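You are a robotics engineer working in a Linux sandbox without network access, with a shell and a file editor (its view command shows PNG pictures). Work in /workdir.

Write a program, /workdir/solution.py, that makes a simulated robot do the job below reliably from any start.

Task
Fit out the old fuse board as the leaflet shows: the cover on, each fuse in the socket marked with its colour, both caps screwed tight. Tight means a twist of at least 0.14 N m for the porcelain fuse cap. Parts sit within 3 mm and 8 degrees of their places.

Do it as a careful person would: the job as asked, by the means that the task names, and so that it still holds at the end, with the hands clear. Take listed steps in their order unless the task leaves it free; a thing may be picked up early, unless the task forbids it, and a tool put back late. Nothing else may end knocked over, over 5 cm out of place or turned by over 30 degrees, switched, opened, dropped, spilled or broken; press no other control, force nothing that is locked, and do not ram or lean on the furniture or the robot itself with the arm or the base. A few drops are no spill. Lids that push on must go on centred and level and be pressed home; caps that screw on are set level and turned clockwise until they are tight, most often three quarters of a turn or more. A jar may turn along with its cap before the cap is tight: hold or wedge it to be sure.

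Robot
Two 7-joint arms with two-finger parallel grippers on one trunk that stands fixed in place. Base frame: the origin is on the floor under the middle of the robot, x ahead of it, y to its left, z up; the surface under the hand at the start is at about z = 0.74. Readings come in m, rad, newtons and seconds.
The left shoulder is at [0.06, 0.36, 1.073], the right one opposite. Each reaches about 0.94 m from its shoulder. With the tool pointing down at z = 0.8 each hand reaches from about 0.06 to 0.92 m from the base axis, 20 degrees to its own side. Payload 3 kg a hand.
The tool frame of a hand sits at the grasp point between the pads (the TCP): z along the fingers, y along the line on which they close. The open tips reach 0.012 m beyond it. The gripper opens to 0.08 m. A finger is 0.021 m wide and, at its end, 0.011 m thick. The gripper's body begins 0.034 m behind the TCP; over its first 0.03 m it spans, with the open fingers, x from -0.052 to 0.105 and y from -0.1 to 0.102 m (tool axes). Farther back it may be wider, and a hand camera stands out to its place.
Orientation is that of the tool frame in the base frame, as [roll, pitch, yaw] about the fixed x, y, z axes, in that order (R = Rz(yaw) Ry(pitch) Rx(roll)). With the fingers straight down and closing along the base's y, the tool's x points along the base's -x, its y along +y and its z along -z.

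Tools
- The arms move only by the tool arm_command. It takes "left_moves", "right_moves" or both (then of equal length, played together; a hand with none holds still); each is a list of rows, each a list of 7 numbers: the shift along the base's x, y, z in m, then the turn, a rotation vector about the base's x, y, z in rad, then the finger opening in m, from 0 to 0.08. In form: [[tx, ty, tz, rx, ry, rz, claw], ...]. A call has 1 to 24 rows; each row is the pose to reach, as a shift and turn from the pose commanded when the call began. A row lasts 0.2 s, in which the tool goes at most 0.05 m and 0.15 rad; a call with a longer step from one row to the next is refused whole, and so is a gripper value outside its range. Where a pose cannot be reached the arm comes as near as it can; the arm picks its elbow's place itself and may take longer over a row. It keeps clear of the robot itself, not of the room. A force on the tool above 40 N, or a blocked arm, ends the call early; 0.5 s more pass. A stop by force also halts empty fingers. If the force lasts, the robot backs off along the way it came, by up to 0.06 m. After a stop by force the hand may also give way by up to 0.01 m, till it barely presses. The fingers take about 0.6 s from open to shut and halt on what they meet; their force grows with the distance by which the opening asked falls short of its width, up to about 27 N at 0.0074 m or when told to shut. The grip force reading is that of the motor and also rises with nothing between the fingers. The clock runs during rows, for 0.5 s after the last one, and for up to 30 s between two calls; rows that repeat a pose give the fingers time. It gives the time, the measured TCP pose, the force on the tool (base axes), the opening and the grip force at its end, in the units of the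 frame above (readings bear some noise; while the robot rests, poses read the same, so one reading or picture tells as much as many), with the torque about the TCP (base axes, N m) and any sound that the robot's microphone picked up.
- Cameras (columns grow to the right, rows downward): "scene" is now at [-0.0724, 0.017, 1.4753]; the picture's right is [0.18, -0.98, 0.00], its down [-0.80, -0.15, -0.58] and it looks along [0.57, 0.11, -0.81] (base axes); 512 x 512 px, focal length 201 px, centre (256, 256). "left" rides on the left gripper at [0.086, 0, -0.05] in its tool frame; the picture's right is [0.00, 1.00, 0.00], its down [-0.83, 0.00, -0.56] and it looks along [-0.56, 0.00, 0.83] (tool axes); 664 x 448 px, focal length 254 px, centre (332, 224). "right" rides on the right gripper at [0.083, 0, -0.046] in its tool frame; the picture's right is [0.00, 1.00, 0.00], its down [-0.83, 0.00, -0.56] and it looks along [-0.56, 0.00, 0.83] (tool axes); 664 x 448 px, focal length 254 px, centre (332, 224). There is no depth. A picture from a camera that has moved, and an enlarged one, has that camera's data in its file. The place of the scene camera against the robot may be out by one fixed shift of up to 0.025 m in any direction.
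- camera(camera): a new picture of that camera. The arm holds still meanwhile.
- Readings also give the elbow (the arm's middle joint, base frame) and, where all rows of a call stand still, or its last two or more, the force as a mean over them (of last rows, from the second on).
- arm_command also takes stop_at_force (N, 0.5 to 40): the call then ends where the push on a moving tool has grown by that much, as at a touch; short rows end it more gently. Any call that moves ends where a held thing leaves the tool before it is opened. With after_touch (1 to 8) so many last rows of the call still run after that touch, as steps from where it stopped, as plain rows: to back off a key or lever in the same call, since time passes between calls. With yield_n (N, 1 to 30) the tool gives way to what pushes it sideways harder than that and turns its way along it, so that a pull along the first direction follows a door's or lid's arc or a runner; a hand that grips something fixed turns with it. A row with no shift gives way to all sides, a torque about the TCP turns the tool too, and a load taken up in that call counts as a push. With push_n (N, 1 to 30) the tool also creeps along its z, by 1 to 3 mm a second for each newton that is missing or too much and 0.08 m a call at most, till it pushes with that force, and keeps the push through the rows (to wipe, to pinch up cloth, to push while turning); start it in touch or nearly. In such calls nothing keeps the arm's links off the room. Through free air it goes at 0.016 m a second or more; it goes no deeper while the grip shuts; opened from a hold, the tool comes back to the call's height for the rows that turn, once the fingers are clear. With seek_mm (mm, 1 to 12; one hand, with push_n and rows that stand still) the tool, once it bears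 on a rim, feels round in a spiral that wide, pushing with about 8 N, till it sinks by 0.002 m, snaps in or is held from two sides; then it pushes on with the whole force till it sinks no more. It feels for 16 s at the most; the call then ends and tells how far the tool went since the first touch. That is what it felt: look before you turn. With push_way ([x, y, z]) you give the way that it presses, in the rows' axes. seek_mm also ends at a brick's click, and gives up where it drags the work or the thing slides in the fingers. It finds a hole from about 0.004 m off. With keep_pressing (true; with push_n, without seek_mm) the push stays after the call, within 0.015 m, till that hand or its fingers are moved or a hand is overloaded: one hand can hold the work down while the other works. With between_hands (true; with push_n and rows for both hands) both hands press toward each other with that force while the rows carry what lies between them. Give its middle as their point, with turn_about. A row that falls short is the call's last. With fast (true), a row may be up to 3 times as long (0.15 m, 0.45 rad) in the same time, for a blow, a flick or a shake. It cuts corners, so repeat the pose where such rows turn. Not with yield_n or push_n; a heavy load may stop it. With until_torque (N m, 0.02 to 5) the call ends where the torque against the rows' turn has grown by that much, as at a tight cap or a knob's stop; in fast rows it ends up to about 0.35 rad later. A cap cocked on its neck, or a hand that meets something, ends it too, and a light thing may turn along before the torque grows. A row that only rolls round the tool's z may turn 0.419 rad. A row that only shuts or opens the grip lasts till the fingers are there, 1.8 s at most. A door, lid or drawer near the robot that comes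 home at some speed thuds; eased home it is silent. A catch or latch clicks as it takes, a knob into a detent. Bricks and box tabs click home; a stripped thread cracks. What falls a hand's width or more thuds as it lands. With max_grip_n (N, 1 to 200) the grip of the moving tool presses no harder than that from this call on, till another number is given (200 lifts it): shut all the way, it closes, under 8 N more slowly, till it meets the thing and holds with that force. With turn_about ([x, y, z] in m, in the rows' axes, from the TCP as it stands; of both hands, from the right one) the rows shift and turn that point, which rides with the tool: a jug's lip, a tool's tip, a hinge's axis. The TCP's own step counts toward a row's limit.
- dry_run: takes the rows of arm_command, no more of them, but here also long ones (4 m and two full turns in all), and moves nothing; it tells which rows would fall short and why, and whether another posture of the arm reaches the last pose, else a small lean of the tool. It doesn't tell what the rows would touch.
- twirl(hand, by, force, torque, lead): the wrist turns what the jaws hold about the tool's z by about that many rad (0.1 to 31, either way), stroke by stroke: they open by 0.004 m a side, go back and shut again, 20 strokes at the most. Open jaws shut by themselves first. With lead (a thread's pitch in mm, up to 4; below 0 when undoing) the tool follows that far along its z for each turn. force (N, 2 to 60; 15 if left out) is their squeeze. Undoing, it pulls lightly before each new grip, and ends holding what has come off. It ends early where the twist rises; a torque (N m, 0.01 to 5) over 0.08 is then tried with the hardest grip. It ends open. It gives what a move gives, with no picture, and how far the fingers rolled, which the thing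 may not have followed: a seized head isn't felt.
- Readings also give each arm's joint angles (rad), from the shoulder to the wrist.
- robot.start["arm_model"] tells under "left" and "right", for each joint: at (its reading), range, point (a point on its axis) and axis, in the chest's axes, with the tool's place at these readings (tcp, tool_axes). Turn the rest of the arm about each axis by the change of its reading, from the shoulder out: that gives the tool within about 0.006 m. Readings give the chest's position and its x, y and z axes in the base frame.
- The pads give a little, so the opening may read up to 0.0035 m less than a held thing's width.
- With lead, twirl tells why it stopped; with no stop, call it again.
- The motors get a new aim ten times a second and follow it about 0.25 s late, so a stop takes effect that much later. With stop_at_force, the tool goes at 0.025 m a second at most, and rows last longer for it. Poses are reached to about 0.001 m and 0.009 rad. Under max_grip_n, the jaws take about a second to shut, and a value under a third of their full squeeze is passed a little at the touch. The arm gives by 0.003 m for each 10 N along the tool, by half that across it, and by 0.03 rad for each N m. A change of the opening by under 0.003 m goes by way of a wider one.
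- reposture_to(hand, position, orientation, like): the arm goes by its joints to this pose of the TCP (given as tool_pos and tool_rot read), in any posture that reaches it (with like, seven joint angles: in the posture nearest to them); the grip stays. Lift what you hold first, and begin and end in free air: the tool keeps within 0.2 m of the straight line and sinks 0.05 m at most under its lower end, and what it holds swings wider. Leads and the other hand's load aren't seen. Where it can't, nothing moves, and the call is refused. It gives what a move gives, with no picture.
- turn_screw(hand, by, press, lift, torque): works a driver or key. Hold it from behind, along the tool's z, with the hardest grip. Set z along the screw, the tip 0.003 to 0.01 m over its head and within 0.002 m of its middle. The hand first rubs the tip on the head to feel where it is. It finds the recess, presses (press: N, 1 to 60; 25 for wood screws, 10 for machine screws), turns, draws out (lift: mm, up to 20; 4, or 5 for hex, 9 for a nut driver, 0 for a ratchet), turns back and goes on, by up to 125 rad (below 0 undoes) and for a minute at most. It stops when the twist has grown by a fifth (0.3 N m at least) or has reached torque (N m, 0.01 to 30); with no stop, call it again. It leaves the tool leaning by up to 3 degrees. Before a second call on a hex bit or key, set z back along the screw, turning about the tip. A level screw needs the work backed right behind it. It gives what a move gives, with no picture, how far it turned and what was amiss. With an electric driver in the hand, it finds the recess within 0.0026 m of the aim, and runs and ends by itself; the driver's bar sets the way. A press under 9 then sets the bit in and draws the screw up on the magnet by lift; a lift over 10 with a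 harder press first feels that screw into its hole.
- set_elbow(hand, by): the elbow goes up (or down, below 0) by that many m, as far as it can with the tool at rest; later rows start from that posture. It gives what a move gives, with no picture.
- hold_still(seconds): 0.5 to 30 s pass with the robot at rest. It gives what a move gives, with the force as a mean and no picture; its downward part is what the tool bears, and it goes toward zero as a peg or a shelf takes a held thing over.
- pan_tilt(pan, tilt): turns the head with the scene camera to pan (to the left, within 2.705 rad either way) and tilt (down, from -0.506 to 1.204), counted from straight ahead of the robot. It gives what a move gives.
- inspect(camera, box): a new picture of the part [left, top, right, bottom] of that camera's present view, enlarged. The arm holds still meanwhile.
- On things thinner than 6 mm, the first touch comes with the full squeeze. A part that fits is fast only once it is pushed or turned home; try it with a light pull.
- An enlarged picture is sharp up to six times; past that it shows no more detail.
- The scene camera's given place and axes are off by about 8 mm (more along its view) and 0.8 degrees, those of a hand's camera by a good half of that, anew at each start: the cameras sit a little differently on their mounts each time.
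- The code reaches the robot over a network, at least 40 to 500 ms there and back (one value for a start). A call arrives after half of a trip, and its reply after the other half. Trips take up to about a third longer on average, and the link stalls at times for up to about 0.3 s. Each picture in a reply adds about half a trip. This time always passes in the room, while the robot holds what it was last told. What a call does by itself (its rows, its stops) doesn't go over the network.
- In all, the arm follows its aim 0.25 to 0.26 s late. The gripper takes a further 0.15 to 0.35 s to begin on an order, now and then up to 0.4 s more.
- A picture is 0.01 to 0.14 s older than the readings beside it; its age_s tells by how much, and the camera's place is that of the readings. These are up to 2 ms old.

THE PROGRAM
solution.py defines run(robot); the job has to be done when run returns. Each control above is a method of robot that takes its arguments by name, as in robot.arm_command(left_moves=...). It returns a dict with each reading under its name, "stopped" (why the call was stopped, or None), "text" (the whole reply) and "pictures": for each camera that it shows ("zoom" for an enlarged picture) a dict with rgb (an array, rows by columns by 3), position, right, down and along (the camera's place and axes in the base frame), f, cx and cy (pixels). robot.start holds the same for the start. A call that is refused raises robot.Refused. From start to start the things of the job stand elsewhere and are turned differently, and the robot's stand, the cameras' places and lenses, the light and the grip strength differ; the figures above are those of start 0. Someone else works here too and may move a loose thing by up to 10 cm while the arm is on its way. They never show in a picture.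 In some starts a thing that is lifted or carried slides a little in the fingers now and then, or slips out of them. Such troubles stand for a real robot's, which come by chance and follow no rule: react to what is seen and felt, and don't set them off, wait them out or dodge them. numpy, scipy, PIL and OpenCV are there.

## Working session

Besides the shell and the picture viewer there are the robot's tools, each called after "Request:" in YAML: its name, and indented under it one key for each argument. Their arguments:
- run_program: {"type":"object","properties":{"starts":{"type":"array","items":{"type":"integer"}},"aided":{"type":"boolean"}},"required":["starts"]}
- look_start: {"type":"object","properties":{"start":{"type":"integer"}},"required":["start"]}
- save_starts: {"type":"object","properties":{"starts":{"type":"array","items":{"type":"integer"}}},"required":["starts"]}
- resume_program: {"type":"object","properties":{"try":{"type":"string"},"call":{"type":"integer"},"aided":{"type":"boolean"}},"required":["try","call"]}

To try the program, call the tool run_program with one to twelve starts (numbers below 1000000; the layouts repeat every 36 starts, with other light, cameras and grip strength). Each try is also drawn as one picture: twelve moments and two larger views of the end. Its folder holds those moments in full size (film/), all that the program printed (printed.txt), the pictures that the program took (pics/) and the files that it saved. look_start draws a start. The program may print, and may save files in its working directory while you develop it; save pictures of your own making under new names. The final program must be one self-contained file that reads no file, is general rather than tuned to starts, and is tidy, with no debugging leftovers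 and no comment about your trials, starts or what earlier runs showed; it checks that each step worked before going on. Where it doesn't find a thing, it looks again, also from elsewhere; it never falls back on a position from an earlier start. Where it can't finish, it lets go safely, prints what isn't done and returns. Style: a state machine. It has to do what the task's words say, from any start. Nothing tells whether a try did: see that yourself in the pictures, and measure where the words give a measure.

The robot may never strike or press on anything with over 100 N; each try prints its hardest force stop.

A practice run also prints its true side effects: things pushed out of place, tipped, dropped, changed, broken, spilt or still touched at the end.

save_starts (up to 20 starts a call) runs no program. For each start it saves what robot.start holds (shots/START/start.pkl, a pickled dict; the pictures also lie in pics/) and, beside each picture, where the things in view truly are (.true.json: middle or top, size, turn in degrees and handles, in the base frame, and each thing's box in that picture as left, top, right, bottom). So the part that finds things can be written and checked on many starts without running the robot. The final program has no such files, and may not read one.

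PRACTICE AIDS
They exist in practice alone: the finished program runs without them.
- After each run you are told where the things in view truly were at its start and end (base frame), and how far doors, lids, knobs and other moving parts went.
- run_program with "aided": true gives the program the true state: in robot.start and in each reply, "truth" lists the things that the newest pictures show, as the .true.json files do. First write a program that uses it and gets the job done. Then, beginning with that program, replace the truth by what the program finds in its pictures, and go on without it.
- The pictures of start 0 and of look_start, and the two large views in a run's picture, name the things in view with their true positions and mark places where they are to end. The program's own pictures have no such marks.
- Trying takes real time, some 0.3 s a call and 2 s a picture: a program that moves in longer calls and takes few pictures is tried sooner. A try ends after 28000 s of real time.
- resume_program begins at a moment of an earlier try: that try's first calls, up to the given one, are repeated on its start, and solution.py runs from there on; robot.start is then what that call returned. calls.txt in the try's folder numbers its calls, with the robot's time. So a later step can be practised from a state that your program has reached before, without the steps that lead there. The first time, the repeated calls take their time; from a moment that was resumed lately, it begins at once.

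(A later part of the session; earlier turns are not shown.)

```bash
cd /workdir && cat src/e_arm.py src/f_plan.py
```

```text
# ---------------------------------------------------------------- moving

ROW_SHIFT, ROW_TURN, MAX_ROWS = 0.045, 0.14, 24
TOUCH, STEP = 4, 0.004  # the force that counts as a touch, and the length of a careful step
OVER_ALL = 1.05  # a height of the TCP at which the hand clears the leaflets
MOST_WINDING = 1.0
# The hand as boxes (low and high corner, tool axes, y >= 0); the fingers' y counts from the pad's face.
FINGER_BOXES = np.array([[(-11, 0, -9), (11, 12, 12)], [(-11, 2, -34), (11, 25, -9)]]) * MM
BODY_BOXES = np.array([[(-31, 0, -105), (31, 103, -34)], [(-53, 0, -90), (0, 22, -38)],
                       [(0, 0, -80), (106, 22, -34)], [(-52, 0, -270), (52, 52, -105)]]) * MM


def step_between(start, end):
    return np.r_[end[:3, 3] - start[:3, 3], rotvec(end @ inverse(start))]


def lowest(pose, boxes):
    """The height of these boxes' lowest corner over the TCP."""
    up = np.array([pose[2, 0], -abs(pose[2, 1]), pose[2, 2]])
    return (boxes.mean(1) @ up - np.ptp(boxes, axis=1) / 2 @ np.abs(up)).min()


def least_gap(pose, boxes, points):
    """The least distance of these points from the boxes of a hand in this pose."""
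    local = apply(inverse(pose), points)
    local[:, 1] = np.abs(local[:, 1])
    outside = np.maximum(np.abs(local[:, None] - boxes.mean(1)) - np.ptp(boxes, axis=1) / 2, 0)
    return np.sqrt((outside ** 2).sum(-1).min(initial=1))


class Arm:
    """One arm with its hand and camera. readings, the robot's latest, is shared with the other arm."""

    def __init__(self, robot, side, readings):
        self.robot, self.side, self.readings = robot, side, readings
        model = robot.start["arm_model"][side]
        self.shoulder = np.add(readings["chest position"], np.array(model["point"][0]) @ readings["chest axes"])
        self.mirror = np.sign(np.dot(model["axis"][6], model["tool_axes"][2]))  # the arms are mirror images
        low, high = model["range"][6]
        self.mid_roll, self.half_roll = -self.mirror * (low + high) / 2, (high - low) / 2
        self.resting = pointing_down(self.shoulder + (0.17, 0.19 * np.sign(self.shoulder[1]), 0.03), 0.0)
        self.opening = 0.08
        self.mount = np.zeros(6)
        self.calibrated = False
        self.spoilt = []  # tool poses that came to nothing
        self.first_view = View(robot.start["pictures"][side], self.pose, self.gap, self.mount)
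        self.camera = inverse(self.pose) @ self.first_view.given

    @property
    def pose(self):
        turn = Rotation.from_euler("xyz", self.readings[f"{self.side}_tool_rot"])
        return frame(self.readings[f"{self.side}_tool_pos"], turn.as_rotvec())

    @property
    def gap(self):
        return self.readings[f"{self.side}_opening"]

    @property
    def twist(self):
        return self.readings[f"{self.side}_ft_torque"][2]

    @property
    def height(self):
        return self.pose[2, 3]

    @property
    def roll(self):
        return self.split(self.pose)[6]

    @property
    def joints(self):
        return self.readings[f"{self.side}_joint angles"]

    # -- what the arm can reach, and what it would touch

    def bearing(self, point):
        return np.arctan2(point[1] - self.shoulder[1], point[0] - self.shoulder[0])

    def split(self, pose):
        """A tool pose as bearing and distance from the shoulder, height, lean, and roll from mid range."""
        at, lean = pose[:3, 3], swing(-UP, pose[:3, 2])
        ahead = -(frame(turn=-lean) @ pose)[:3, 0]
        roll = wrap(np.arctan2(ahead[1], ahead[0]) - self.bearing(at) - self.mid_roll)
        return np.r_[self.bearing(at), distance(at[:2], self.shoulder[:2]), at[2], lean, roll]

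    def join(self, values):
        bearing, out, height, *lean, roll = values
        at = *(self.shoulder[:2] + out * np.array([np.cos(bearing), np.sin(bearing)])), height
        return frame(at, lean) @ pointing_down((0, 0, 0), bearing + self.mid_roll + roll)

    def wrist(self, pose):
        along = pose[:3, 2]
        flange = pose[:3, 3] - 0.207 * along
        out = flange - self.shoulder
        return flange - 0.088 * unit(out - (out @ along) * along)

    def overreach(self, pose):
        """By how much the pose is too far from the shoulder, and too near (scaled down, for wider margins)."""
        wrist = self.wrist(pose) - self.shoulder
        length = np.linalg.norm(wrist)
        return length - 0.711, 0.4 * max(0.185 - length, 0.13 - np.linalg.norm(wrist[:2]))

    def within_reach(self, pose):
        """The pose, moved level to or from the shoulder as far as the arm asks."""
        outward = unit((pose[:3, 3] - self.shoulder) * (1, 1, 0))
        for _ in range(60):
            far, near = self.overreach(pose)
            if max(far, near) < -0.02:
                break
            pose = frame(0.01 * np.sign(near - far) * outward) @ pose
        return pose

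    def clearance(self, pose, points, opening=None, load=None):
        """The least distance of hand and forearm from these points, and of the hand's body from the table.

        The fingers count if their opening is given, and so does a load (its points in the tool's axes)."""
        boxes = BODY_BOXES if opening is None else np.vstack([BODY_BOXES, FINGER_BOXES + (0, opening / 2, 0)])
        if load is not None:
            boxes = np.vstack([boxes, [(load.min(0), load.max(0))]])
        if pose[2, 3] + lowest(pose, boxes) < TABLE + 0.002:
            return -1.0
        points = points[((points - pose[:3, 3]) ** 2).sum(1) < 0.16]
        wrist = self.wrist(pose)
        forearm = wrist + np.outer((0, 0.1, 0.2), unit(self.shoulder - wrist))
        return min(least_gap(pose, boxes, points), pose[2, 3] + lowest(pose, BODY_BOXES) - TABLE + 0.001,
                   np.sqrt(((points[:, None] - forearm) ** 2).sum(-1).min(initial=1)) - 0.085)

    def path(self, poses, step):
        """Close poses from the first of these through the others, round the shoulder and within the wrist's range."""
        found = []
        for start, end in zip(map(self.split, poses), map(self.split, poses[1:])):
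            length = np.linalg.norm((end - start) * (max(start[1], end[1]), 1, 1, 0.25, 0.25, 0.25, 0.25))
            found += map(self.join, np.linspace(start, end, int(length / step) + 2)[1:])
        return found

    def viewpoint(self, target, roll=0.0):
        """A tool pose over all things from which the camera faces the target, or as nearly as the arm can."""
        poses = []
        for tilt in (-0.2, 0.0, 0.2, 0.4):
            pose = pointing_down((0, 0, OVER_ALL), self.bearing(target) + roll, tilt)
            camera = pose @ self.camera
            seen = camera[:3, 3] + camera[:3, 2] * (target[2] - camera[2, 3]) / camera[2, 2]
            poses.append(frame(target - seen) @ pose)
        return self.within_reach(min(poses, key=lambda pose: max(*self.overreach(pose), -0.03)))

    # -- commands

    def call(self, control, **arguments):
        reply = getattr(self.robot, control)(**arguments)
        self.readings.update(reply)
        return reply

    def rows(self, rows, **options):
        """Play rows of shift and turn; tells whether the call was stopped."""
        moves = [[*map(float, row), float(self.opening)] for row in rows]
        return bool(self.call("arm_command", **{f"{self.side}_moves": moves}, **options)["stopped"])

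    def go(self, *poses, pace=1.0, **options):
        """Move through these poses; tells whether the move was stopped or fell short."""
        ahead = self.path([self.pose, *poses], 0.005)
        while ahead:
            start, rows = self.pose, [np.zeros(6)]
            steps = [step_between(start, pose) for pose in ahead]
            for done, step in enumerate(steps, 1):
                following = (steps[done] if done < len(steps) else np.inf) - rows[-1]
                if np.linalg.norm(following[:3]) > ROW_SHIFT * pace or np.linalg.norm(following[3:]) > ROW_TURN:
                    rows.append(step)
                    if len(rows) > MAX_ROWS or np.linalg.norm(step[3:]) > 2.9:
                        break
            if self.rows(rows[1:], **options) or self.way_to(ahead[done - 1]) is None:
                return True
            ahead = ahead[done:]
        return False

    def way_to(self, pose):
        """The shift and turn to a pose that the tool should be at or near; None if it is not."""
        step = step_between(self.pose, pose)
        return step if np.linalg.norm(step[:3]) < 0.015 and np.linalg.norm(step[3:]) < 0.12 else None

    def creep(self, pose, share=1.0, down=0.0):
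        """Go slowly this share of the way to a near pose, and down; tells whether something was touched."""
        step = self.way_to(pose)
        if step is None:
            raise Setback("the arm fell short of its pose")
        step = share * step - (0, 0, down, 0, 0, 0)
        count = int(np.linalg.norm(step[:3]) / 0.0015) + 1
        return self.rows(np.linspace(0 * step, step, count + 1)[1:], stop_at_force=TOUCH)

    def sink(self, pose, height):
        """Come down on a pose from this height over it, until a touch. Poses scatter, so misses count by half."""
        heights, step = np.linspace(height, 0, int(height / (2 * STEP)) + 1, endpoint=False, retstep=True)
        if not self.go(raised(pose, height), stop_at_force=TOUCH):
            any(self.creep(raised(pose, left), 0.5, -step) for left in heights)

    def screw(self, angle, step, lead=0.0, **options):
        """Turn clockwise (back, below 0) in rows of this step, sinking by lead per turn; tells whether stopped."""
        angles = np.linspace(0, angle, int(np.ceil(abs(angle) / step)) + 1)[1:]
        return self.rows([(0, 0, -lead * a / (2 * np.pi), 0, 0, -a) for a in angles], **options)

    def unwind(self):
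        """Moves that go round in circles wind the first joint up against the third; undo that, high over all."""
        if abs(self.mirror * self.joints[0] - self.bearing(self.wrist(self.pose))) > MOST_WINDING:
            self.go(self.within_reach(raised(self.pose, OVER_ALL + 0.07 - self.height)))
            first, last = self.mirror * self.bearing(self.wrist(self.pose)), -self.mirror * (self.roll + self.mid_roll)
            with suppress(self.robot.Refused):
                self.call("reposture_to", hand=self.side, position=self.readings[f"{self.side}_tool_pos"],
                          orientation=self.readings[f"{self.side}_tool_rot"],
                          like=[float(angle) for angle in (first, 0, 0, self.joints[3], 0, 1, last)])

    def grip(self, opening):
        self.opening = opening
        self.rows([np.zeros(6)])

    def look(self, zoom_on=None):
        """A new picture: the whole view, or enlarged so that it just holds these points."""
        if zoom_on is None:
            picture = self.robot.camera(camera=self.side)["pictures"][self.side]
        else:
            whole = self.first_view
            pixels = whole.project(apply(whole.tool @ inverse(self.pose), zoom_on))
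            size = np.array(whole.rgb.shape[1::-1])
            half = size / 2 * np.clip((np.ptp(pixels, axis=0) / size).max() * 1.2, 0.25, 1)
            middle = np.clip((pixels.min(0) + pixels.max(0)) / 2, half, size - half)
            box = [int(value) for value in (*(middle - half), *(middle + half))]
            picture = self.robot.inspect(camera=self.side, box=box)["pictures"]["zoom"]
        return View(picture, self.pose, self.gap, self.mount)


# ---------------------------------------------------------------- the parts and how to hold them

@dataclass(frozen=True)
class Part:
    width: float  # between the pads
    tips: float  # height of the finger tips over its foot, to carry it
    tips_home: float  # the same, to press or screw it home
    seat: float  # height of its foot over the table when it is home
    entry: float  # height of its foot over the seat where it first comes near the board's parts
    spins: int  # how many turns about its axis are tried; each leaves it looking the same
    lean: float  # if it leans more than this in its place, it is taken out again
    likeness: float = SURE  # the least match score, seen from close by


FUSE = Part(0.0215, 0.024, 0.035, 0.029, 0.034, 24, 0.35)
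PARTS = {"cover": Part(0.054, 0.007, 0.014, 0.021, 0.042, 2, 0.1, FAINT), "green fuse": FUSE, "red fuse": FUSE,
         "cap": Part(0.034, 0.007, 0.013, 0.0525, 0.027, 24, 0.13)}
THREAD_DEPTH, THREAD_PITCH, TIGHT_TWIST = 0.0085, 0.0036, 0.19
MID_STROKE, STROKE = 1.15, 2.5  # the wrist screws in the part of its range that keeps the camera off the trunk
TILTS = 0, 0.2, -0.2, 0.3, -0.3, 0.4, -0.4, 0.5, -0.5, 0.6, 0.75
LEAST_DIP = 0.3  # of the fingers' direction
HOVER, SPARE_OPENING, ROOMY, LONGEST_SLIDE = 0.06, 0.014, 0.025, 0.025


@dataclass(eq=False)
class Grip:
    hold: np.ndarray  # the tool's pose in the part's axes
    width: float
    cost: float
    fits: bool = True  # False: the fingers would be where the board is

    @property
    def opening(self):
        return self.width + SPARE_OPENING


@dataclass(eq=False)
class Plan:
    cost: float
    arm: Arm
    grip: Grip
    pick: np.ndarray
    spot: np.ndarray = None  # where the part is to be put down on the way; None if it goes straight to the board
    setbacks: int = 0  # since the part was gripped


def holding_at(tips, tilt=0.0, offset=0.0, yaw=0.0):
    """A hold that has the lowest corner of the fingers at this height, and the TCP this far along x."""
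    hold = pointing_down((offset, 0, 0), yaw, tilt)
    return raised(hold, tips - lowest(hold, FINGER_BOXES))


def cover_grips():
    """Across its width, upright or overturned; by a corner of its side; and through its holes."""
    _, _, on_side, on_top = stances("cover")
    part, found = PARTS["cover"], []
    for tilt, offset in product(TILTS, (0, 0.025, -0.025, 0.045, -0.045)):
        hold = holding_at(part.tips + 0.015 * abs(tilt), tilt, offset)  # a tilted palm must stay over its long top
        cost = 1.5 * abs(tilt) + 10 * abs(offset)
        found += [Grip(hold, part.width, cost), Grip(inverse(on_top) @ hold, part.width, cost + 2, False)]
    found += [Grip(holding_at(part.tips_home + 0.004, tilt), part.width, 1.5) for tilt in (0, 0.3, -0.3)]
    for tilt, yaw in product((0.75, 0.5, -0.5), (0, np.pi)):
        hold = inverse(on_side) @ spin(yaw) @ holding_at(0.03, tilt, np.sign(tilt) * 0.054)
        found.append(Grip(hold, 0.036, 2, False))
    for tilt, (offset, width, cost) in product(TILTS, ((0, 0.0225, 1), (0.056, 0.011, 1.4), (-0.056, 0.011, 1.4))):
        found.append(Grip(holding_at(0.019, tilt, offset, np.pi / 2), width, cost + abs(tilt), False))
    return found + [Grip(spin(np.pi / 2) @ holding_at(0.023, 0.8, 0.005), 0.0225, 2, False)]


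def round_grips(kind):
    """From above: upright; lying on its side, near its head or else by both ends; and standing on its head."""
    _, lying, _, on_head = stances(kind)
    part = PARTS[kind]
    length = on_head[2, 3]
    found = [Grip(inverse(lying) @ holding_at(0.004, 0, lying[0, 3] + length / 2, np.pi / 2), length, 2.5, False)]
    for tilt, (higher, cost) in product(TILTS, ((0, 0), (1, 1))):  # higher up, it may be taken out of a corner
        tips = part.tips_home + 0.002 if higher else part.tips
        found += [Grip(holding_at(tips, tilt), part.width, cost + 1.5 * abs(tilt)),
                  Grip(inverse(on_head) @ holding_at(tips - 0.003, tilt), part.width, cost + 2, False)]
        for yaw in (0, np.pi):
            hold = inverse(lying) @ holding_at(0.004 + 0.0025 * higher, tilt, lying[0, 3] + part.tips + 0.014, yaw)
            found.append(Grip(hold, part.width, cost + 2 + abs(tilt) / 2, workable(raised(hold, TABLE + part.seat))))
    return found


def grips(kind):
    """The ways to hold a part that keep the palm off it, the plainest first."""
    found = cover_grips() if kind == "cover" else round_grips(kind)
    points = Thing(kind, UPRIGHT).points
    return sorted((grip for grip in found if least_gap(grip.hold, BODY_BOXES, points) > 0.001), key=lambda grip: grip.cost)


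def workable(pose):
    """Do the fingers point down and close about level, with the hand over the table?"""
    return (pose[2, 2] < -LEAST_DIP and abs(pose[2, 1]) < 0.5
            and pose[2, 3] + lowest(pose, np.vstack([BODY_BOXES, FINGER_BOXES])) > TABLE + 0.002)


def tool_poses(kind, where, hold):
    """The workable tool poses that hold a part resting there."""
    angles = np.linspace(0, 2 * np.pi, PARTS[kind].spins, endpoint=False)
    if kind != "cover":  # count from the turn at which the fingers close level
        angles += np.arctan2(where[2, 1], where[2, 0])
    return [pose for pose in (where @ spin(angle) @ hold for angle in angles) if workable(pose)]


def best_pose(arm, kind, where, hold, obstacles, opening=None):
    """The cost of the best of those tool poses, and that pose."""
    best, roll_now = (np.inf, None), arm.roll
    for pose in tool_poses(kind, where, hold):
        roll = arm.split(pose)[6]
        strain = max(*arm.overreach(pose), *arm.overreach(raised(pose, 0.04)))
        inward = pose[:2, 2] @ unit(arm.shoulder - pose[:3, 3])[:2]
        cost = 0.06 * abs(roll) + 0.03 * abs(roll - roll_now) + 25 * max(0, strain + 0.015)
        cost += 3 * max(0, 0.22 - distance((pose @ arm.camera)[:2, 3], arm.shoulder[:2]))
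        cost += 2 * abs(pose[2, 1]) + 2 * max(0, inward - 0.4) + 3 * max(0, pose[2, 2] + 0.6)
        cost += sum(max(0, 1 - distance(pose[:3] * (1, 1, 1, 20), other[:3] * (1, 1, 1, 20))) for other in arm.spoilt)
        if cost < best[0] and strain < 0 and abs(roll) < arm.half_roll - 0.3:
            gap = min(arm.clearance(backed(pose, back), obstacles, opening) for back in (0, HOVER / 2, HOVER))
            cost += max(0, 1 - gap / ROOMY)
            if gap > 0.003 and cost < best[0]:
                best = cost, pose
    return best
```

```bash
cd /workdir && cat src/g_job.py
```

```text
# ---------------------------------------------------------------- the job

STEPS = ("cover", None), ("green fuse", "green"), ("red fuse", "red"), ("cap", "green"), ("cap", "red")
LOOKOUTS = np.array([(x, y, TABLE) for x, y in
                     ((0.6, -0.2), (0.5, 0.15), (0.8, 0.0), (0.8, -0.35), (0.45, -0.55), (0.35, -0.2))])
SIDES = -1.1, 0.0, 1.1  # rolls of the hand that show a thing from three sides
LEAST_SUPPORT = 35
PATIENCE = 12  # setbacks in one step
IN_HAND = np.array([0.003, 0.001, 0.004, 0.01, 0.06, 0.01])
IN_PLACE = np.array([0.002, 0.002, 0.005, 0.12, 0.12, 0])


class Job:
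    """A state machine: each state is a method that returns the next. A Setback leads to recover."""

    def __init__(self, robot):
        self.robot = robot
        readings = dict(robot.start)
        self.arms = [Arm(robot, side, readings) for side in ("right", "left")]
        self.first_views = [arm.first_view for arm in self.arms]
        self.scene = None
        self.steps = list(STEPS)
        self.grips = grips(self.kind)
        self.target = None  # the step's part as it was last seen at rest
        self.plan = None
        self.in_hand = None  # the pose of the held part in the tool's axes
        self.last_place = None  # where to begin a search
        self.proud = 0.0  # how far over its seat the part was last seen
        self.presses = 0  # how often it was worked home since it was put in
        self.tight = False
        self.setbacks = 0
        self.given_up = False

    def run(self):
        state = self.find_board
        while state:
            try:
                state = state()
            except (Setback, self.robot.Refused) as trouble:
                print(f"Setback in {state.__name__}: {trouble}")
                self.setbacks += 1
                state = None if state == self.finish else self.finish if self.given_up else self.recover
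            if self.setbacks > PATIENCE and not self.given_up:
                state = self.give_up

    # -- states

    def find_board(self):
        self.rise(self.arms[0])
        self.rest(self.arms[1])
        for view in chain(self.first_views, map(self.look_at, LOOKOUTS)):
            boards = detect(view, "board")
            if boards and boards[0].score > SURE:
                self.scene = Scene(boards[0])
                return self.survey
        raise Setback("the board is nowhere to be seen")

    def survey(self):
        """Look at the board from three sides and from close by: take stock, and fit the camera's mount."""
        arm, scene = self.arm, self.scene
        views, self.first_views, sights = self.first_views, [], []
        for roll in SIDES:
            views.append(self.look_at(scene.board.at + 0.03 * UP, roll))
            sights.append(arm.look(scene.board.points))
        self.fit_mount(sights, 0.015)
        scene.survey(views)
        for roll in (1.7, 0.6):
            pose = arm.within_reach(pointing_down(scene.board.at + 0.14 * UP, arm.bearing(scene.board.at) + roll))
            if arm.clearance(pose, scene.obstacles(), arm.opening) > 0.01:
                self.travel(pose)
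                sights.append(arm.look())
        self.fit_mount(sights, 0.006)
        arm.calibrated = True
        return self.prepare if self.target else self.choose

    def choose(self):
        """Take the surest of the known things that could be the step's part."""
        parts = [thing for thing in self.scene.loose if thing.kind == self.kind and thing.score > SURE]
        self.target = max(parts, key=lambda thing: thing.score, default=None)
        self.last_place = self.scene.board.at
        return self.prepare if self.target else self.search

    def search(self):
        """Look round the table for the step's part, however it rests, and examine all that might be it."""
        scene, examined = self.scene, []
        for spot in [self.last_place, scene.board.at, *LOOKOUTS]:
            views = [self.look_at(spot, roll) for roll in SIDES]
            scene.follow_board(*views)
            for view in views:
                scene.note(view)
            seat = Thing(self.kind, self.seat_pose).middle
            places = [*scene.suspects(views, self.kind)[:3], seat]
            ranks = [distance(place, self.last_place) + 0.06 * rank for rank, place in enumerate(places)]
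            for place in np.array(places)[np.argsort(ranks)]:
                if all(distance(place, other) > 0.02 for other in examined):
                    examined.append(place)
                    self.target = self.examine(place)
                    if self.target:
                        return self.check if self.sits_level(self.target) else self.prepare
        self.setbacks += PATIENCE // 2
        raise Setback(f"the {self.kind} is nowhere to be seen")

    def prepare(self):
        """Settle which arm takes the part, how, and whether it must be put down on the way."""
        scene, part = self.scene, self.target
        scene.settle(part)
        picks = self.picks()
        self.plan = self.cheapest([plan for plan in picks if plan.grip.fits], [None]) or self.detour(picks)
        if not self.plan:
            scene.loose = [thing for thing in scene.loose if thing.score > SURE]
            raise Setback(f"there is no way to take the {self.kind} where it is")
        if self.plan.arm is not self.arm:
            self.rest(self.arm)
            self.arm = self.plan.arm
        return self.approach if self.arm.calibrated else self.survey

    def approach(self):
        """Go over the part and see whether all is still as planned."""
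        arm, plan, scene, known = self.arm, self.plan, self.scene, self.target
        arm.unwind()
        arm.opening = plan.grip.opening
        self.travel(backed(plan.pick, HOVER))
        view = arm.look()
        scene.loose.remove(known)
        scene.follow_board(view)
        scene.note(view)
        guesses = [thing for thing in [known, *scene.loose]
                   if thing.kind == self.kind and distance(thing.at, known.at) < 0.6 * known.radius]
        part = max((self.refit(guess, view) for guess in guesses), key=lambda thing: thing.score)
        if part.score < FAINT:
            raise Setback(f"the {self.kind} is not where it was seen")
        self.target = part
        scene.settle(part)
        pick = best_pose(arm, self.kind, part.pose, plan.grip.hold, scene.obstacles(part), plan.grip.opening)[1]
        if pick is None:
            self.setbacks += 1
            arm.spoilt.append(plan.pick)
            return self.prepare
        plan.pick = pick
        return self.grasp

    def grasp(self):
        """Go down round the part, look once more, shut the fingers and lift."""
        arm, plan = self.arm, self.plan
        hold = inverse(self.target.pose) @ plan.pick
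        self.reach_down(plan.pick)
        part = self.refit(self.target, arm.look(self.target.points))
        if part.score < GLIMPSED or distance((part.pose @ hold)[:3, 3], plan.pick[:3, 3]) > 0.005:
            raise Setback(f"the {self.kind} is not between the fingers")
        arm.creep(part.pose @ hold)
        self.in_hand = inverse(hold)
        self.in_hand[::2, 3] = (inverse(arm.pose) @ part.pose)[::2, 3]
        self.scene.loose.remove(self.target)
        arm.grip(0)
        self.check_hold()
        self.presses = 0
        arm.go(raised(arm.pose, 0.01), arm.within_reach(raised(arm.pose, HOVER)))
        return self.carry

    def carry(self):
        """Bring the part over its place, and measure both it and the board there."""
        arm, scene = self.arm, self.scene
        self.check_hold()
        above = LONGEST_SLIDE + STEP + (self.part.entry if self.plan.spot is None else 0)
        goal = self.goal
        self.travel(raised(self.tool_for(goal), above))
        if self.plan.spot is not None:
            return self.put_down
        if not scene.follow_board(self.look_past_part()) and not self.plan.setbacks:
            raise Setback("the board is not seen where it was")
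        if distance(self.goal[:3, 3], goal[:3, 3]) > 0.01:
            return self.carry
        self.measure_hold()
        return self.insert

    def set_aside(self):
        """Find a free spot for the held part: in a good stance if the hold allows it, else as it hangs."""
        plan = replace(self.plan, grip=replace(self.plan.grip, hold=inverse(self.in_hand)))
        height = max(0.02, Thing(self.kind, self.in_hand).points[:, 2].max())
        hanging = [pointing_down(spot + height * UP, self.arm.bearing(spot)) @ self.in_hand
                   for spot in self.scene.free_spots(self.held.radius)[:40]]
        self.plan = self.detour([plan]) or self.cheapest([plan], hanging) or self.plan
        if self.plan.spot is None:
            raise Setback(f"there is no room to put the {self.kind} down")
        return self.carry

    def put_down(self):
        """Set the part on the table, to take it anew from there."""
        down = self.tool_for(self.goal)
        self.measure_hold()
        with suppress(Setback):
            down = self.tool_for(self.goal)
        self.arm.sink(raised(down, -0.002), 3 * STEP)
        self.last_place = self.held.middle
        self.setbacks += 1
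        self.let_go(self.plan.grip.opening)
        return self.finish if self.given_up else self.search

    def insert(self):
        """Lower the part into its place; where it catches, feel for the way in."""
        arm = self.arm
        home = self.tool_for(self.goal)
        deepest = home[2, 3] + (THREAD_DEPTH if self.kind == "cap" else 0)
        limit = deepest - 0.003
        if self.kind != "cover":  # the fingers stop short of the socket's rim
            limit = max(limit, TABLE + RIM_TOP * MM - lowest(home, FINGER_BOXES) + 0.002)
            deepest = max(deepest, limit)
        arm.sink(raised(home, limit - home[2, 3]), home[2, 3] + self.part.entry + 2 * STEP - limit)
        self.check_hold()
        if arm.height > deepest + 0.0025:
            self.feel_in()
        if arm.height > deepest + 0.005:
            arm.go(raised(arm.pose, 0.03))
            raise Setback(f"the {self.kind} did not go in")
        self.let_go(self.plan.grip.opening)
        return self.check

    def check(self):
        """See from two sides how the part sits, and what it still needs."""
        views = []
        for roll in (0.4, 1.8):
            self.travel(self.over_seat(HOVER, self.arm.mirror * roll))
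            views.append(self.arm.look())
        if not self.scene.follow_board(*views):
            raise Setback("the board is not where it was")
        self.target = part = self.seen_in_place(views)
        if part.score < self.part.likeness:
            raise Setback(f"the {self.kind} is not in its place")
        self.proud = part.at[2] - self.seat_pose[2, 3]
        if self.sits_level(part) and self.proud < 0.002 and (self.tight or self.kind != "cap"):
            return self.next_step
        self.setbacks += 1
        if self.kind == "cap" and self.proud < THREAD_DEPTH + 0.002 and self.sits_level(part):
            return self.tighten
        return self.seat if self.sits_level(part) and self.presses < 3 else self.prepare

    def seat(self):
        """Take hold again, higher up, and work the part home."""
        self.arm.opening = opening = self.part.width + SPARE_OPENING
        pose = self.over_seat(self.proud, self.arm.mirror * (0.25, 1.8)[self.setbacks % 2])
        if self.kind == "cover":
            pose = raised(self.tool_for(self.seat_pose, holding_at(self.part.tips_home)), self.proud)
        self.reach_down(pose)
        self.arm.creep(pose)
        self.arm.grip(0)
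        self.feel_in()
        self.presses += 1
        self.let_go(opening)
        return self.check

    def tighten(self):
        """Screw the cap down stroke by stroke, slowly near its end, until its twist rises."""
        arm = self.arm
        arm.opening = opening = self.part.width + 0.01
        proud, first_roll = self.proud, arm.mirror * MID_STROKE + STROKE / 2
        self.reach_down(self.over_seat(proud, first_roll))
        while proud > -THREAD_PITCH:
            arm.creep(self.over_seat(max(proud, 0), first_roll))
            arm.grip(0)
            step = 0.3 if proud > THREAD_PITCH * STROKE / (2 * np.pi) + 0.001 else 0.125
            if arm.screw(STROKE, step, THREAD_PITCH * (proud > 0), until_torque=0.12) and self.twist_home():
                self.tight = True
                break
            turned = first_roll - arm.roll
            proud -= THREAD_PITCH * max(turned, 1) / (2 * np.pi)
            arm.grip(opening)
            arm.screw(-turned, 0.4)
        self.let_go(opening)
        return self.check

    def next_step(self):
        kind, label = self.steps.pop(0)
        self.scene.fitted[label] = kind
        self.scene.reshape_board()
        self.plan, self.tight, self.setbacks = None, False, 0
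        self.arm.spoilt.clear()
        if not self.steps:
            return self.finish
        self.grips = grips(self.kind)
        return self.choose

    def recover(self):
        """After a setback: get clear, and go on from what is seen of the place where it happened."""
        arm = self.arm
        self.last_place = arm.pose[:3, 3] * (1, 1, 0) + TABLE * UP
        if not self.holding:
            self.let_go(max(arm.opening, 0.04))
        if not self.scene:
            return self.find_board
        if self.holding:
            self.scene.follow_board(self.look_at(self.scene.board.at))
            self.plan.setbacks += 1
            return self.carry if self.plan.setbacks < 2 else self.set_aside
        if self.plan:
            arm.spoilt.append(self.plan.pick)
        if not arm.calibrated:
            self.scene.follow_board(self.look_at(self.scene.board.at))
        return self.search if arm.calibrated else self.survey

    def give_up(self):
        self.given_up = True
        return self.set_aside if self.holding else self.finish

    def finish(self):
        """Get the hand clear, and tell how the job stands."""
        left = ", ".join(f"{kind} ({label} socket)" if label else kind for kind, label in self.steps)
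        print(f"Not done: {left}" if left else "The board is fitted out.")
        if self.holding:
            self.arm.go(raised(self.arm.pose, TABLE - self.held.points[:, 2].min()), stop_at_force=TOUCH)
        self.let_go(max(self.arm.opening, 0.04))
        self.rise(self.arm)
        return None

    # -- the step at hand

    @property
    def kind(self):
        return self.steps[0][0]

    @property
    def part(self):
        return PARTS[self.kind]

    @property
    def seat_pose(self):
        return self.scene.place_on_board(self.steps[0][1], self.part.seat)

    @property
    def goal(self):
        return self.seat_pose if self.plan.spot is None else self.plan.spot

    @property
    def held(self):
        return Thing(self.kind, self.arm.pose @ self.in_hand, SURE)

    @property
    def holding(self):
        return self.in_hand is not None and abs(self.arm.gap - self.plan.grip.width + 0.001) < 0.004

    # -- planning

    def picks(self):
        """The ways to take the part where it rests, the cheapest first."""
        obstacles, found = self.scene.obstacles(self.target), []
        for arm, grip in product(self.arms, self.grips):
            cost, pick = best_pose(arm, self.kind, self.target.pose, grip.hold, obstacles, grip.opening)
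            if pick is not None:
                found.append(Plan(cost + grip.cost + 0.5 * (arm is not self.arm), arm, grip, pick))
        return sorted(found, key=lambda plan: plan.cost)

    def cheapest(self, picks, spots):
        """The best way to go on from one of these picks to one of these spots (None: the part's place)."""
        obstacles, best, least = self.scene.obstacles(self.target), None, np.inf
        for plan, spot in product(picks, spots):
            where, opening = (self.seat_pose, None) if spot is None else (spot, plan.grip.opening)
            if plan.cost < least:
                cost = plan.cost + best_pose(plan.arm, self.kind, where, plan.grip.hold, obstacles, opening)[0]
                if cost < least:
                    best, least = replace(plan, cost=cost, spot=spot), cost
        return best

    def detour(self, picks):
        """A plan that puts the part down on the free table, as near to upright as one of these picks allows."""
        for stance in stances(self.kind):
            able = [plan for plan in picks if tool_poses(self.kind, raised(stance, TABLE), plan.grip.hold)]
            if able and (plan := self.cheapest(able, self.handy_spots(stance))):
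                return plan
        return None

    def handy_spots(self, stance):
        """Poses in this stance, on the free table near the board, from which the part is easy to take on."""
        part, board = self.target, self.scene.board
        obstacles, found = self.scene.obstacles(part), []
        arm = min(self.arms, key=lambda arm: distance(arm.shoulder, board.at))
        grip = min((grip for grip in self.grips if workable(raised(stance @ grip.hold, TABLE))),
                   key=lambda grip: (not grip.fits, round((stance @ grip.hold)[2, 2], 2)))
        spots = self.scene.free_spots(Thing(self.kind, UPRIGHT).radius, part)[:150:4]
        for heading in np.arange(1 if stance is UPRIGHT and self.kind != "cover" else 8) * np.pi / 4:
            poses = [frame(spot, heading * UP) @ stance for spot in spots]
            costs = [best_pose(arm, self.kind, pose, grip.hold, obstacles, grip.opening)[0]
                     + distance(spot, board.at) + distance(spot, part.at) for spot, pose in zip(spots, poses)]
            found += [poses[k] for k in np.argsort(costs)[:3] if costs[k] < np.inf]
        return found

    def tool_for(self, goal, hold=None):
        """The tool pose that has the part at this goal."""
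        hold = inverse(self.in_hand) if hold is None else hold
        pose = best_pose(self.arm, self.kind, goal, hold, self.scene.obstacles())[1]
        if pose is None:
            raise Setback(f"the {self.kind} cannot be brought to its place as it is held")
        return pose

    def over_seat(self, height, roll):
        """The tool pose with this roll, upright and this high over where it would hold the seated part."""
        return self.arm.join(np.r_[self.arm.split(raised(self.seat_pose @ holding_at(self.part.tips_home), height))[:6], roll])

    # -- looking

    def aim_at(self, spot, roll):
        self.rise(self.arm)
        self.arm.unwind()
        if not self.holding:
            self.arm.opening = 0.08
        self.arm.go(self.arm.viewpoint(spot, roll))

    def look_at(self, spot, roll=0.0):
        self.aim_at(spot, roll)
        return self.look_past_part()

    def look_past_part(self):
        view = self.arm.look()
        if self.holding:
            view.hide(self.held.points)
        return view

    def examine(self, place):
        """Look at a place from three sides, enlarged; gives the step's part if it is there."""
        around = place + (0.03 + Thing(self.kind, UPRIGHT).radius) * CUBE[np.abs(CUBE).sum(1) == 1]
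        views = []
        for roll in SIDES[::-1] if self.arm.roll > self.arm.split(self.arm.viewpoint(place))[6] else SIDES:
            self.aim_at(place, roll)
            views.append(self.arm.look(around))
        part = self.scene.identify(views, self.kind, place, [self.seen_in_place(views)])
        return part if part.score > self.part.likeness and part.support > LEAST_SUPPORT else None

    def refit(self, part, view):
        return fit(Thing(self.kind, part.pose), [view], RESTING, 0.004, behind=self.scene.board)

    def fit_mount(self, sights, within):
        """Fit the board and the camera's mount to several pictures at once."""
        for share in (1, 0.4):
            fit(self.scene.board, sights, FLAT, within * share, mount_slack=np.repeat((0.004, 0.006), 3))
        if self.scene.board.score < SURE:
            self.arm.mount[:] = 0
            raise Setback("the pictures of the board do not agree")

    def measure_hold(self):
        """Find the part in the fingers, where it may have slid down or swung round."""
        tool, held = self.arm.pose, self.held
        view = self.arm.look(np.vstack([held.points, held.points - LONGEST_SLIDE * UP]))
        for swings in ((0,), (0.2, -0.2), (0.45, -0.45, 0.7, -0.7)):
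            tries = [fit(Thing(self.kind, raised(tool @ frame(turn=(0, angle, 0)) @ self.in_hand, -slide)),
                         [view], IN_HAND, 0.003, tool, self.scene.board)
                     for angle, slide in product(swings, np.linspace(0, LONGEST_SLIDE, 6))]
            best = max(tries, key=lambda thing: thing.score - 10 * distance(thing.at, held.at))
            if best.score > FAINT:
                self.in_hand = inverse(tool) @ best.pose
                return

    def seen_in_place(self, views):
        """The best match for the step's part in its place on the board."""
        return max((fit(Thing(self.kind, raised(self.seat_pose, proud)), views, IN_PLACE, 0.004, behind=self.scene.board)
                    for proud in np.arange(5) * 0.004), key=lambda thing: thing.support)

    def sits_level(self, part):
        """Is the part upright over its seat, and no higher than where it enters?"""
        pose = inverse(self.seat_pose) @ part.pose
        off = Thing(self.kind, pose).middle[:2]
        return pose[2, 2] > np.cos(self.part.lean) and np.linalg.norm(off) < 0.008 and pose[2, 3] < 0.02

    # -- moving

    def rise(self, arm):
        if arm.height < OVER_ALL - 0.01:
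            arm.go(arm.within_reach(raised(arm.pose, OVER_ALL - arm.height)))

    def rest(self, arm):
        self.rise(arm)
        arm.go(arm.resting)

    def travel(self, goal):
        """Move to a pose by the lowest route that keeps clear of all things."""
        arm, obstacles = self.arm, self.scene.obstacles()
        start = arm.pose
        load = None if self.in_hand is None else Thing(self.kind, self.in_hand).points
        routes = [[goal]] + [[arm.within_reach(raised(pose, max(0, height - pose[2, 3]))) for pose in (start, goal)]
                             + [goal] for height in (0.89, 0.96, OVER_ALL)]

        def risk(route):
            gaps = np.array([arm.clearance(pose, obstacles, max(arm.opening, arm.gap), load)
                             for pose in arm.path([start, *route], 0.015)])
            return (np.maximum(1 - gaps / ROOMY, 0) ** 3 + 0.005).sum()

        if arm.go(*min(routes, key=risk)):
            arm.spoilt.append(goal)
            raise Setback("the arm did not get to its pose")

    def reach_down(self, pose):
        """Bring the open fingers down along their length, to a last step from the pose."""
        self.travel(backed(pose, HOVER))
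        if self.arm.go(backed(pose, STEP), stop_at_force=TOUCH):
            raise Setback("the fingers did not get down")

    def feel_in(self):
        self.arm.rows([np.zeros(6)] * 4, push_n=6, seek_mm=3, push_way=[0, 0, -1])

    def twist_home(self):
        """Turn on by small steps while measuring the twist; tells whether it got high enough."""
        twists = []
        for _ in range(12):
            self.arm.screw(0.04, 0.04)
            twists.append(self.arm.twist)
            self.arm.grip(0)
            twists.append(self.arm.twist)
            if np.mean(twists[-4:]) > TIGHT_TWIST and len(twists) >= 4:
                return True
        return False

    def let_go(self, opening):
        """Open the fingers and draw them back."""
        self.in_hand = None
        self.arm.grip(opening)
        if self.arm.height < 0.87:
            self.arm.go(backed(self.arm.pose, HOVER), pace=0.5)

    def check_hold(self):
        if not self.holding:
            raise Setback(f"the {self.kind} is not in the fingers")


def run(robot):
    Job(robot).run()
```

```bash
cd /workdir && cat u7.py ed.py inj.py dbg.py lg.sh; ls
```

```text
# share of lying parts that can be gripped at all
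from t11 import *
from collections import Counter
def cases(seed,N,kinds):
    rng=np.random.default_rng(seed)
    while N:
        n=rng.integers(36); J=job(n); bare(J,n); si=rng.choice(kinds); J.steps=list(S.STEPS[si:]); k=J.kind
        for kk,lab in S.STEPS[:si]:
            J.scene.fitted[lab]=kk; J.scene.loose.remove([t for t in J.scene.loose if t.kind==kk][0])
        J.scene.reshape_board()
        own=[t for t in J.scene.loose if t.kind==k][0]; J.scene.loose.remove(own); st=S.stances(k)[1 if k!='cover' else rng.choice([1,2,3])]
        at=own.at+(J.seat_pose[:3,3]-own.at)*max(0,rng.uniform(-0.5,1))+rng.normal(0,0.025,3); at[2]=S.TABLE; a=rng.uniform(0,6.3)
        loc=S.apply(S.inverse(J.scene.board.pose),at); on=abs(loc[0])<0.095 and abs(loc[1])<0.06; at[2]+=0.021*on
        ob=J.scene.obstacles(); ob=ob[ob[:,2]>0.765] if on else ob; tree=S.cKDTree(ob[:,:2])
        mk=lambda d:S.Thing(k,S.frame(at,(0,0,a))@S.frame((0,d,0))@st,1)
        gap=lambda c:tree.query(c.points[:,:2])[0].min()
        if gap(mk(0))<0.004: continue
        d=0; far=rng.uniform(0,0.12)*(k!='cover')*(1 if 'fuse' in k else 0.3)
        while d<far and gap(mk(d+0.001))>0.002: d+=0.001
        c=mk(d); loc=S.apply(S.inverse(J.scene.board.pose),c.middle)
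        if on and not(abs(loc[0])<0.1 and abs(loc[1])<0.065): continue
        N-=1; J.target=c; J.scene.settle(c); yield n,J,c,on,gap(c)
if __name__=='__main__':
    C=Counter()
    for n,J,c,on,g in cases(int(sys.argv[1]),int(sys.argv[2]),eval(sys.argv[3])):
        J.grips=S.grips(J.kind); t0=time.time(); P=J.picks(); C['time']+=time.time()-t0
        key='none' if not P else 'fits' if any(p.grip.fits for p in P) else 'w%.0f o%.0f'%(P[0].grip.width*1000,P[0].grip.opening*1000)
        C[key]+=1
        if not P:
            ob=[(S.cKDTree(t.points[:,:2]).query(c.points[:,:2])[0].min(),t.kind) for t in [J.scene.board,*J.scene.leaflets,*J.scene.loose] if t is not c]
            print(n,c.kind,'slab' if on else 'table',np.round(c.middle[:2],2),[(round(d*1000),k) for d,k in sorted(ob)[:2]])
    print(C)
def sub(f,a,b):
    f='/workdir/src/'+f; s=open(f).read(); assert s.count(a)==1,(f,s.count(a),a); open(f,'w').write(s.replace(a,b))
def between(f,a,b,new):
    f='/workdir/src/'+f; s=open(f).read(); assert s.count(a)==1,(f,a); i=s.index(a); j=s.index(b,i+1); open(f,'w').write(s[:i]+new+s[j:])


# ---- injected troubles (development only)
_rng = np.random.default_rng(int(_time.time() * 1000) % 2 ** 31)
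_state = [None]
_armed = {}
_NAMES = {"cover": "two-hole fuse cover", "red fuse": "red bottle fuse", "green fuse": "green bottle fuse", "cap": "porcelain fuse cap"}
def _truth():
    j = _job[0]
    found = [t for t in j.robot.camera(camera=j.arm.side).get("truth") or [] if t["name"] == _NAMES[j.kind]]
    for t in found: _p("      TRUTH", t["centre"], "yaw", t["yaw"], "tilt", t["tilt"], t["foot_top_z"])
    return found
_identify2 = Scene.identify
def _identify3(self, *a):
    part = _identify2(self, *a)
    _pickle.dump(_truth(), open("tr%03d.pkl" % (_count[0] - 3), "wb"))
    return part
Scene.identify = _identify3
_rows = Arm.rows
def _dropping_rows(self, rows, **o):
    j = _job[0]
    key = len(j.steps)
    if key not in _armed:
        _armed[key] = _rng.choice(["grasp", "carry"], p=[LIFT_SHARE, 1 - LIFT_SHARE]) if _rng.random() < DROP.get(j.kind if j.steps else None, 0) else None
    if j.steps and j.holding and self.opening == 0 and _armed[key] == _state[0] and np.linalg.norm(rows[-1][:3]) > 0.03:
        _armed[key] = None
        k = _rng.integers(0, len(rows))
        moves = [[*map(float, row), 0.0] for row in rows[:k]] + [[*map(float, row), float(j.plan.grip.width + 0.008)] for row in (list(rows) + [rows[-1]] * 3)[k:k + 4]]
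        if _state[0] == "grasp":
            moves = [[*map(float, np.array(rows[-1]) * f), 0.0] for f in np.array([0.5, 1]) * _rng.uniform(0.3, 1)]
            if _rng.random() < FLING:
                axis = j.arm.pose[:3, 1] * _rng.choice([1, -1]) if j.kind != "cover" or _rng.random() < 0.4 else j.arm.pose[:3, 0] * _rng.choice([1, -1])
                top = np.array(rows[-1]); top[2] = 0.09; angle = _rng.uniform(0.5, 0.9)
                moves = [[*map(float, top * f), 0.0] for f in (0.4, 0.7, 1)] + [[*map(float, top[:3]), *map(float, axis * angle * f), 0.0] for f in np.linspace(0, 1, 8)[1:]]
            moves += [moves[-1][:6] + [float(j.plan.grip.width + 0.008)]] * 3
        _p("   INJECT drop in", _state[0], k, "of", len(rows))
        self.call("arm_command", **{self.side + "_moves": moves[:24]})
        _rows(self, [np.zeros(6)])
        return True
    return _rows(self, rows, **o)
Arm.rows = _dropping_rows
def _track(name):
    f = getattr(Job, name)
    @_ft.wraps(f)
    def g(self):
        _state[0] = name
        return f(self)
    setattr(Job, name, g)
for _n in "find_board survey choose search prepare approach grasp carry set_aside put_down insert check seat tighten next_step recover give_up finish".split():
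    _track(_n)
_tool_for = Job.tool_for
_skewed = {}
def _skew_tool_for(self, goal, hold=None):
    pose = _tool_for(self, goal, hold)
    if _state[0] == "insert" and SKEW.get(self.kind) and len(self.steps) not in _skewed:
        a = _rng.uniform(0, 6.28); d = _rng.uniform(*SKEW[self.kind]); _skewed[len(self.steps)] = 1
        _p("   INJECT skew %.1f mm" % (d * 1000))
        pose = frame((d * np.cos(a), d * np.sin(a), 0)) @ pose
    return pose
Job.tool_for = _skew_tool_for
DROP, SKEW, LIFT_SHARE, FLING = {}, {}, 0.35, 0.5


# ---- development hooks
import pickle as _pickle, functools as _ft, time as _time
np.set_printoptions(precision=3, suppress=True, linewidth=200)
_count = [0]
_look = Arm.look
_log = open("log.txt", "w")
_job = [None]
def _p(*a):
    print(*a, file=_log); _log.flush()
def _saving_look(self, zoom_on=None):
    view = _look(self, zoom_on)
    j = _job[0]
    _pickle.dump(dict(rgb=np.uint8(view.rgb), focal=view.focal, centre=view.centre, given=view.given, tool=view.tool, gap=self.gap, mount=view.mount.copy(), side=self.side, t=self.readings["t"],
                      in_hand=j.in_hand, step=j.steps[:1], board=j.scene and (j.scene.board.pose, j.scene.board.shape)), open("v%03d.pkl" % _count[0], "wb"))
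    _p("    v%03d" % _count[0], "zoom" if zoom_on is not None else "whole")
    _count[0] += 1
    return view
Arm.look = _saving_look
_call = Arm.call
def _logging_call(self, control, **a):
    r = _call(self, control, **a)
    rows = a.get(self.side + "_moves", [])
    _p("      %.1f %s %d rows %s pos %s gap %.4f F %s %s %s" % (r["t"], control, len(rows), {k: v for k, v in a.items() if not k.endswith("moves") and control != "reposture_to"} or "", np.round(self.pose[:3, 3], 4).tolist(), self.gap, str(r[self.side + "_ft_force"]) + " Tz %.2f" % self.twist + " W%.1f" % (self.mirror * self.joints[0] - self.bearing(self.wrist(self.pose))) + (" J%s" % np.round(self.joints, 1).tolist() if "short" in r["text"] or control == "reposture_to" else ""), (r["stopped"] or "")[:90],
        " | ".join(l for l in r["text"].split("\n") if any(w in l for w in ("short", "sound", "rolled", "since", "heard")))))
    return r
Arm.call = _logging_call
_fit = fit
def fit(thing, views, slack, start_within, *a, **k):
    before = thing.at.copy()
    _fit(thing, views, slack, start_within, *a, **k)
    import sys
    who = sys._getframe(1).f_code.co_name
    if who not in ("detect", "follow_board", "identify") and not (who == "<genexpr>" and sys._getframe(2).f_code.co_name not in ("approach", "seen_in_place")):
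        _p("      fit[%s] %s score %.2f at %s moved %s tilt %.1f" % (who, thing.kind, thing.score, np.round(thing.at, 4).tolist(), np.round((thing.at - before) * 1000, 1), np.degrees(np.arccos(min(1, thing.pose[2, 2])))))
    return thing
def _wrap(name):
    f = getattr(Job, name)
    @_ft.wraps(f)
    def g(self):
        _job[0] = self
        _p("%.1f %s %s" % (self.arm.readings["t"], name.upper(), self.steps[:1])); t0 = _time.process_time()
        try:
            nxt = f(self)
        except Exception as e:
            _p("  !!", repr(e)); raise
        if name in ("survey", "search", "approach", "recover") and self.scene:
            _p("   loose:", [(t.kind, np.round(t.at[:2], 3).tolist(), round(t.score, 2)) for t in self.scene.loose])
        if name == "survey":
            _p("   leaflets:", [(np.round(t.at[:2], 3).tolist(), round(np.degrees(rotvec(t.pose)[2]))) for t in self.scene.leaflets], self.scene.labels, self.arm.mount * 1000)
        if name == "prepare" and self.plan:
            p = self.plan; _p("   plan: cost %.2f %s pick %s gripcost %.2f spot %s" % (p.cost, p.arm.side, p.arm.split(p.pick), p.grip.cost, None if p.spot is None else p.spot[:3, 3]))
        if _time.process_time() - t0 > 3: _p("   cpu %.1f" % (_time.process_time() - t0))
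        return nxt
    setattr(Job, name, g)
for _n in "find_board survey choose search prepare approach grasp carry set_aside put_down insert check seat tighten next_step recover give_up finish".split():
    _wrap(_n)
_identify = Scene.identify
def _log_identify(self, views, kind, place, likely):
    part = _identify(self, views, kind, place, likely)
    _pickle.dump(dict(kind=kind, place=place, leaflets=[l.pose for l in self.leaflets], found=part.pose, score=part.score), open("id%03d.pkl" % (_count[0] - 3), "wb"))
    _p("   IDENTIFY v%d at %s -> score %.2f support %.0f middle %s z-axis %s tilt %.0f" % (_count[0] - 3, place, part.score, part.support, part.middle, part.pose[:3, 2], np.degrees(np.arccos(np.clip(part.pose[2, 2], -1, 1)))))
    return part
Scene.identify = _log_identify
#!/bin/bash
# lg.sh run from to : compact log
cut -c1-${4:-200} runs/$1/log.txt | sed -n "$2,$3p" | grep -v -E "arm_command 1 rows  pos.*Tz -?[0-9.]+ W[-0-9.]+ *$" | sed -e 's/arm_command //' -e 's/stopped in row/SIR/' -e 's/(right hand): //' -e 's/^      / /'
a.out
b.out
bak
body.py
build.sh
crop.py
dbg.py
devlib.py
e1.py
e10.py
e11.py
e12.py
e13.py
e14.py
e15.py
e16.py
e2.py
e3.py
e4.py
e5.py
e6.py
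e7.py
e8.py
e9.py
ed.py
geo1.py
geo2.py
geo3.py
inj.py
inj.sh
lay.py
lg.sh
m17r.npy
main.py
mont.py
o.png
old_main.py
ov.py
pics
plot6.py
runs
shapefit.py
shots
sim.py
slides.py
solution.py
src
st.sh
start0
stat0.py
stat1.py
t1.py
t10.py
t11.out
t11.py
t12.py
t13.py
t14.py
t15.py
t16.py
t17.py
t18.py
t18b.out
t19.py
t2.py
t3.py
t4.py
t5.py
t6.py
t7.py
t8.py
t9.py
tl.py
tr.py
u1.out
u1.py
u2.py
u3.py
u4.py
u5.py
u6.py
u7.py
x1.py
x2.py
```

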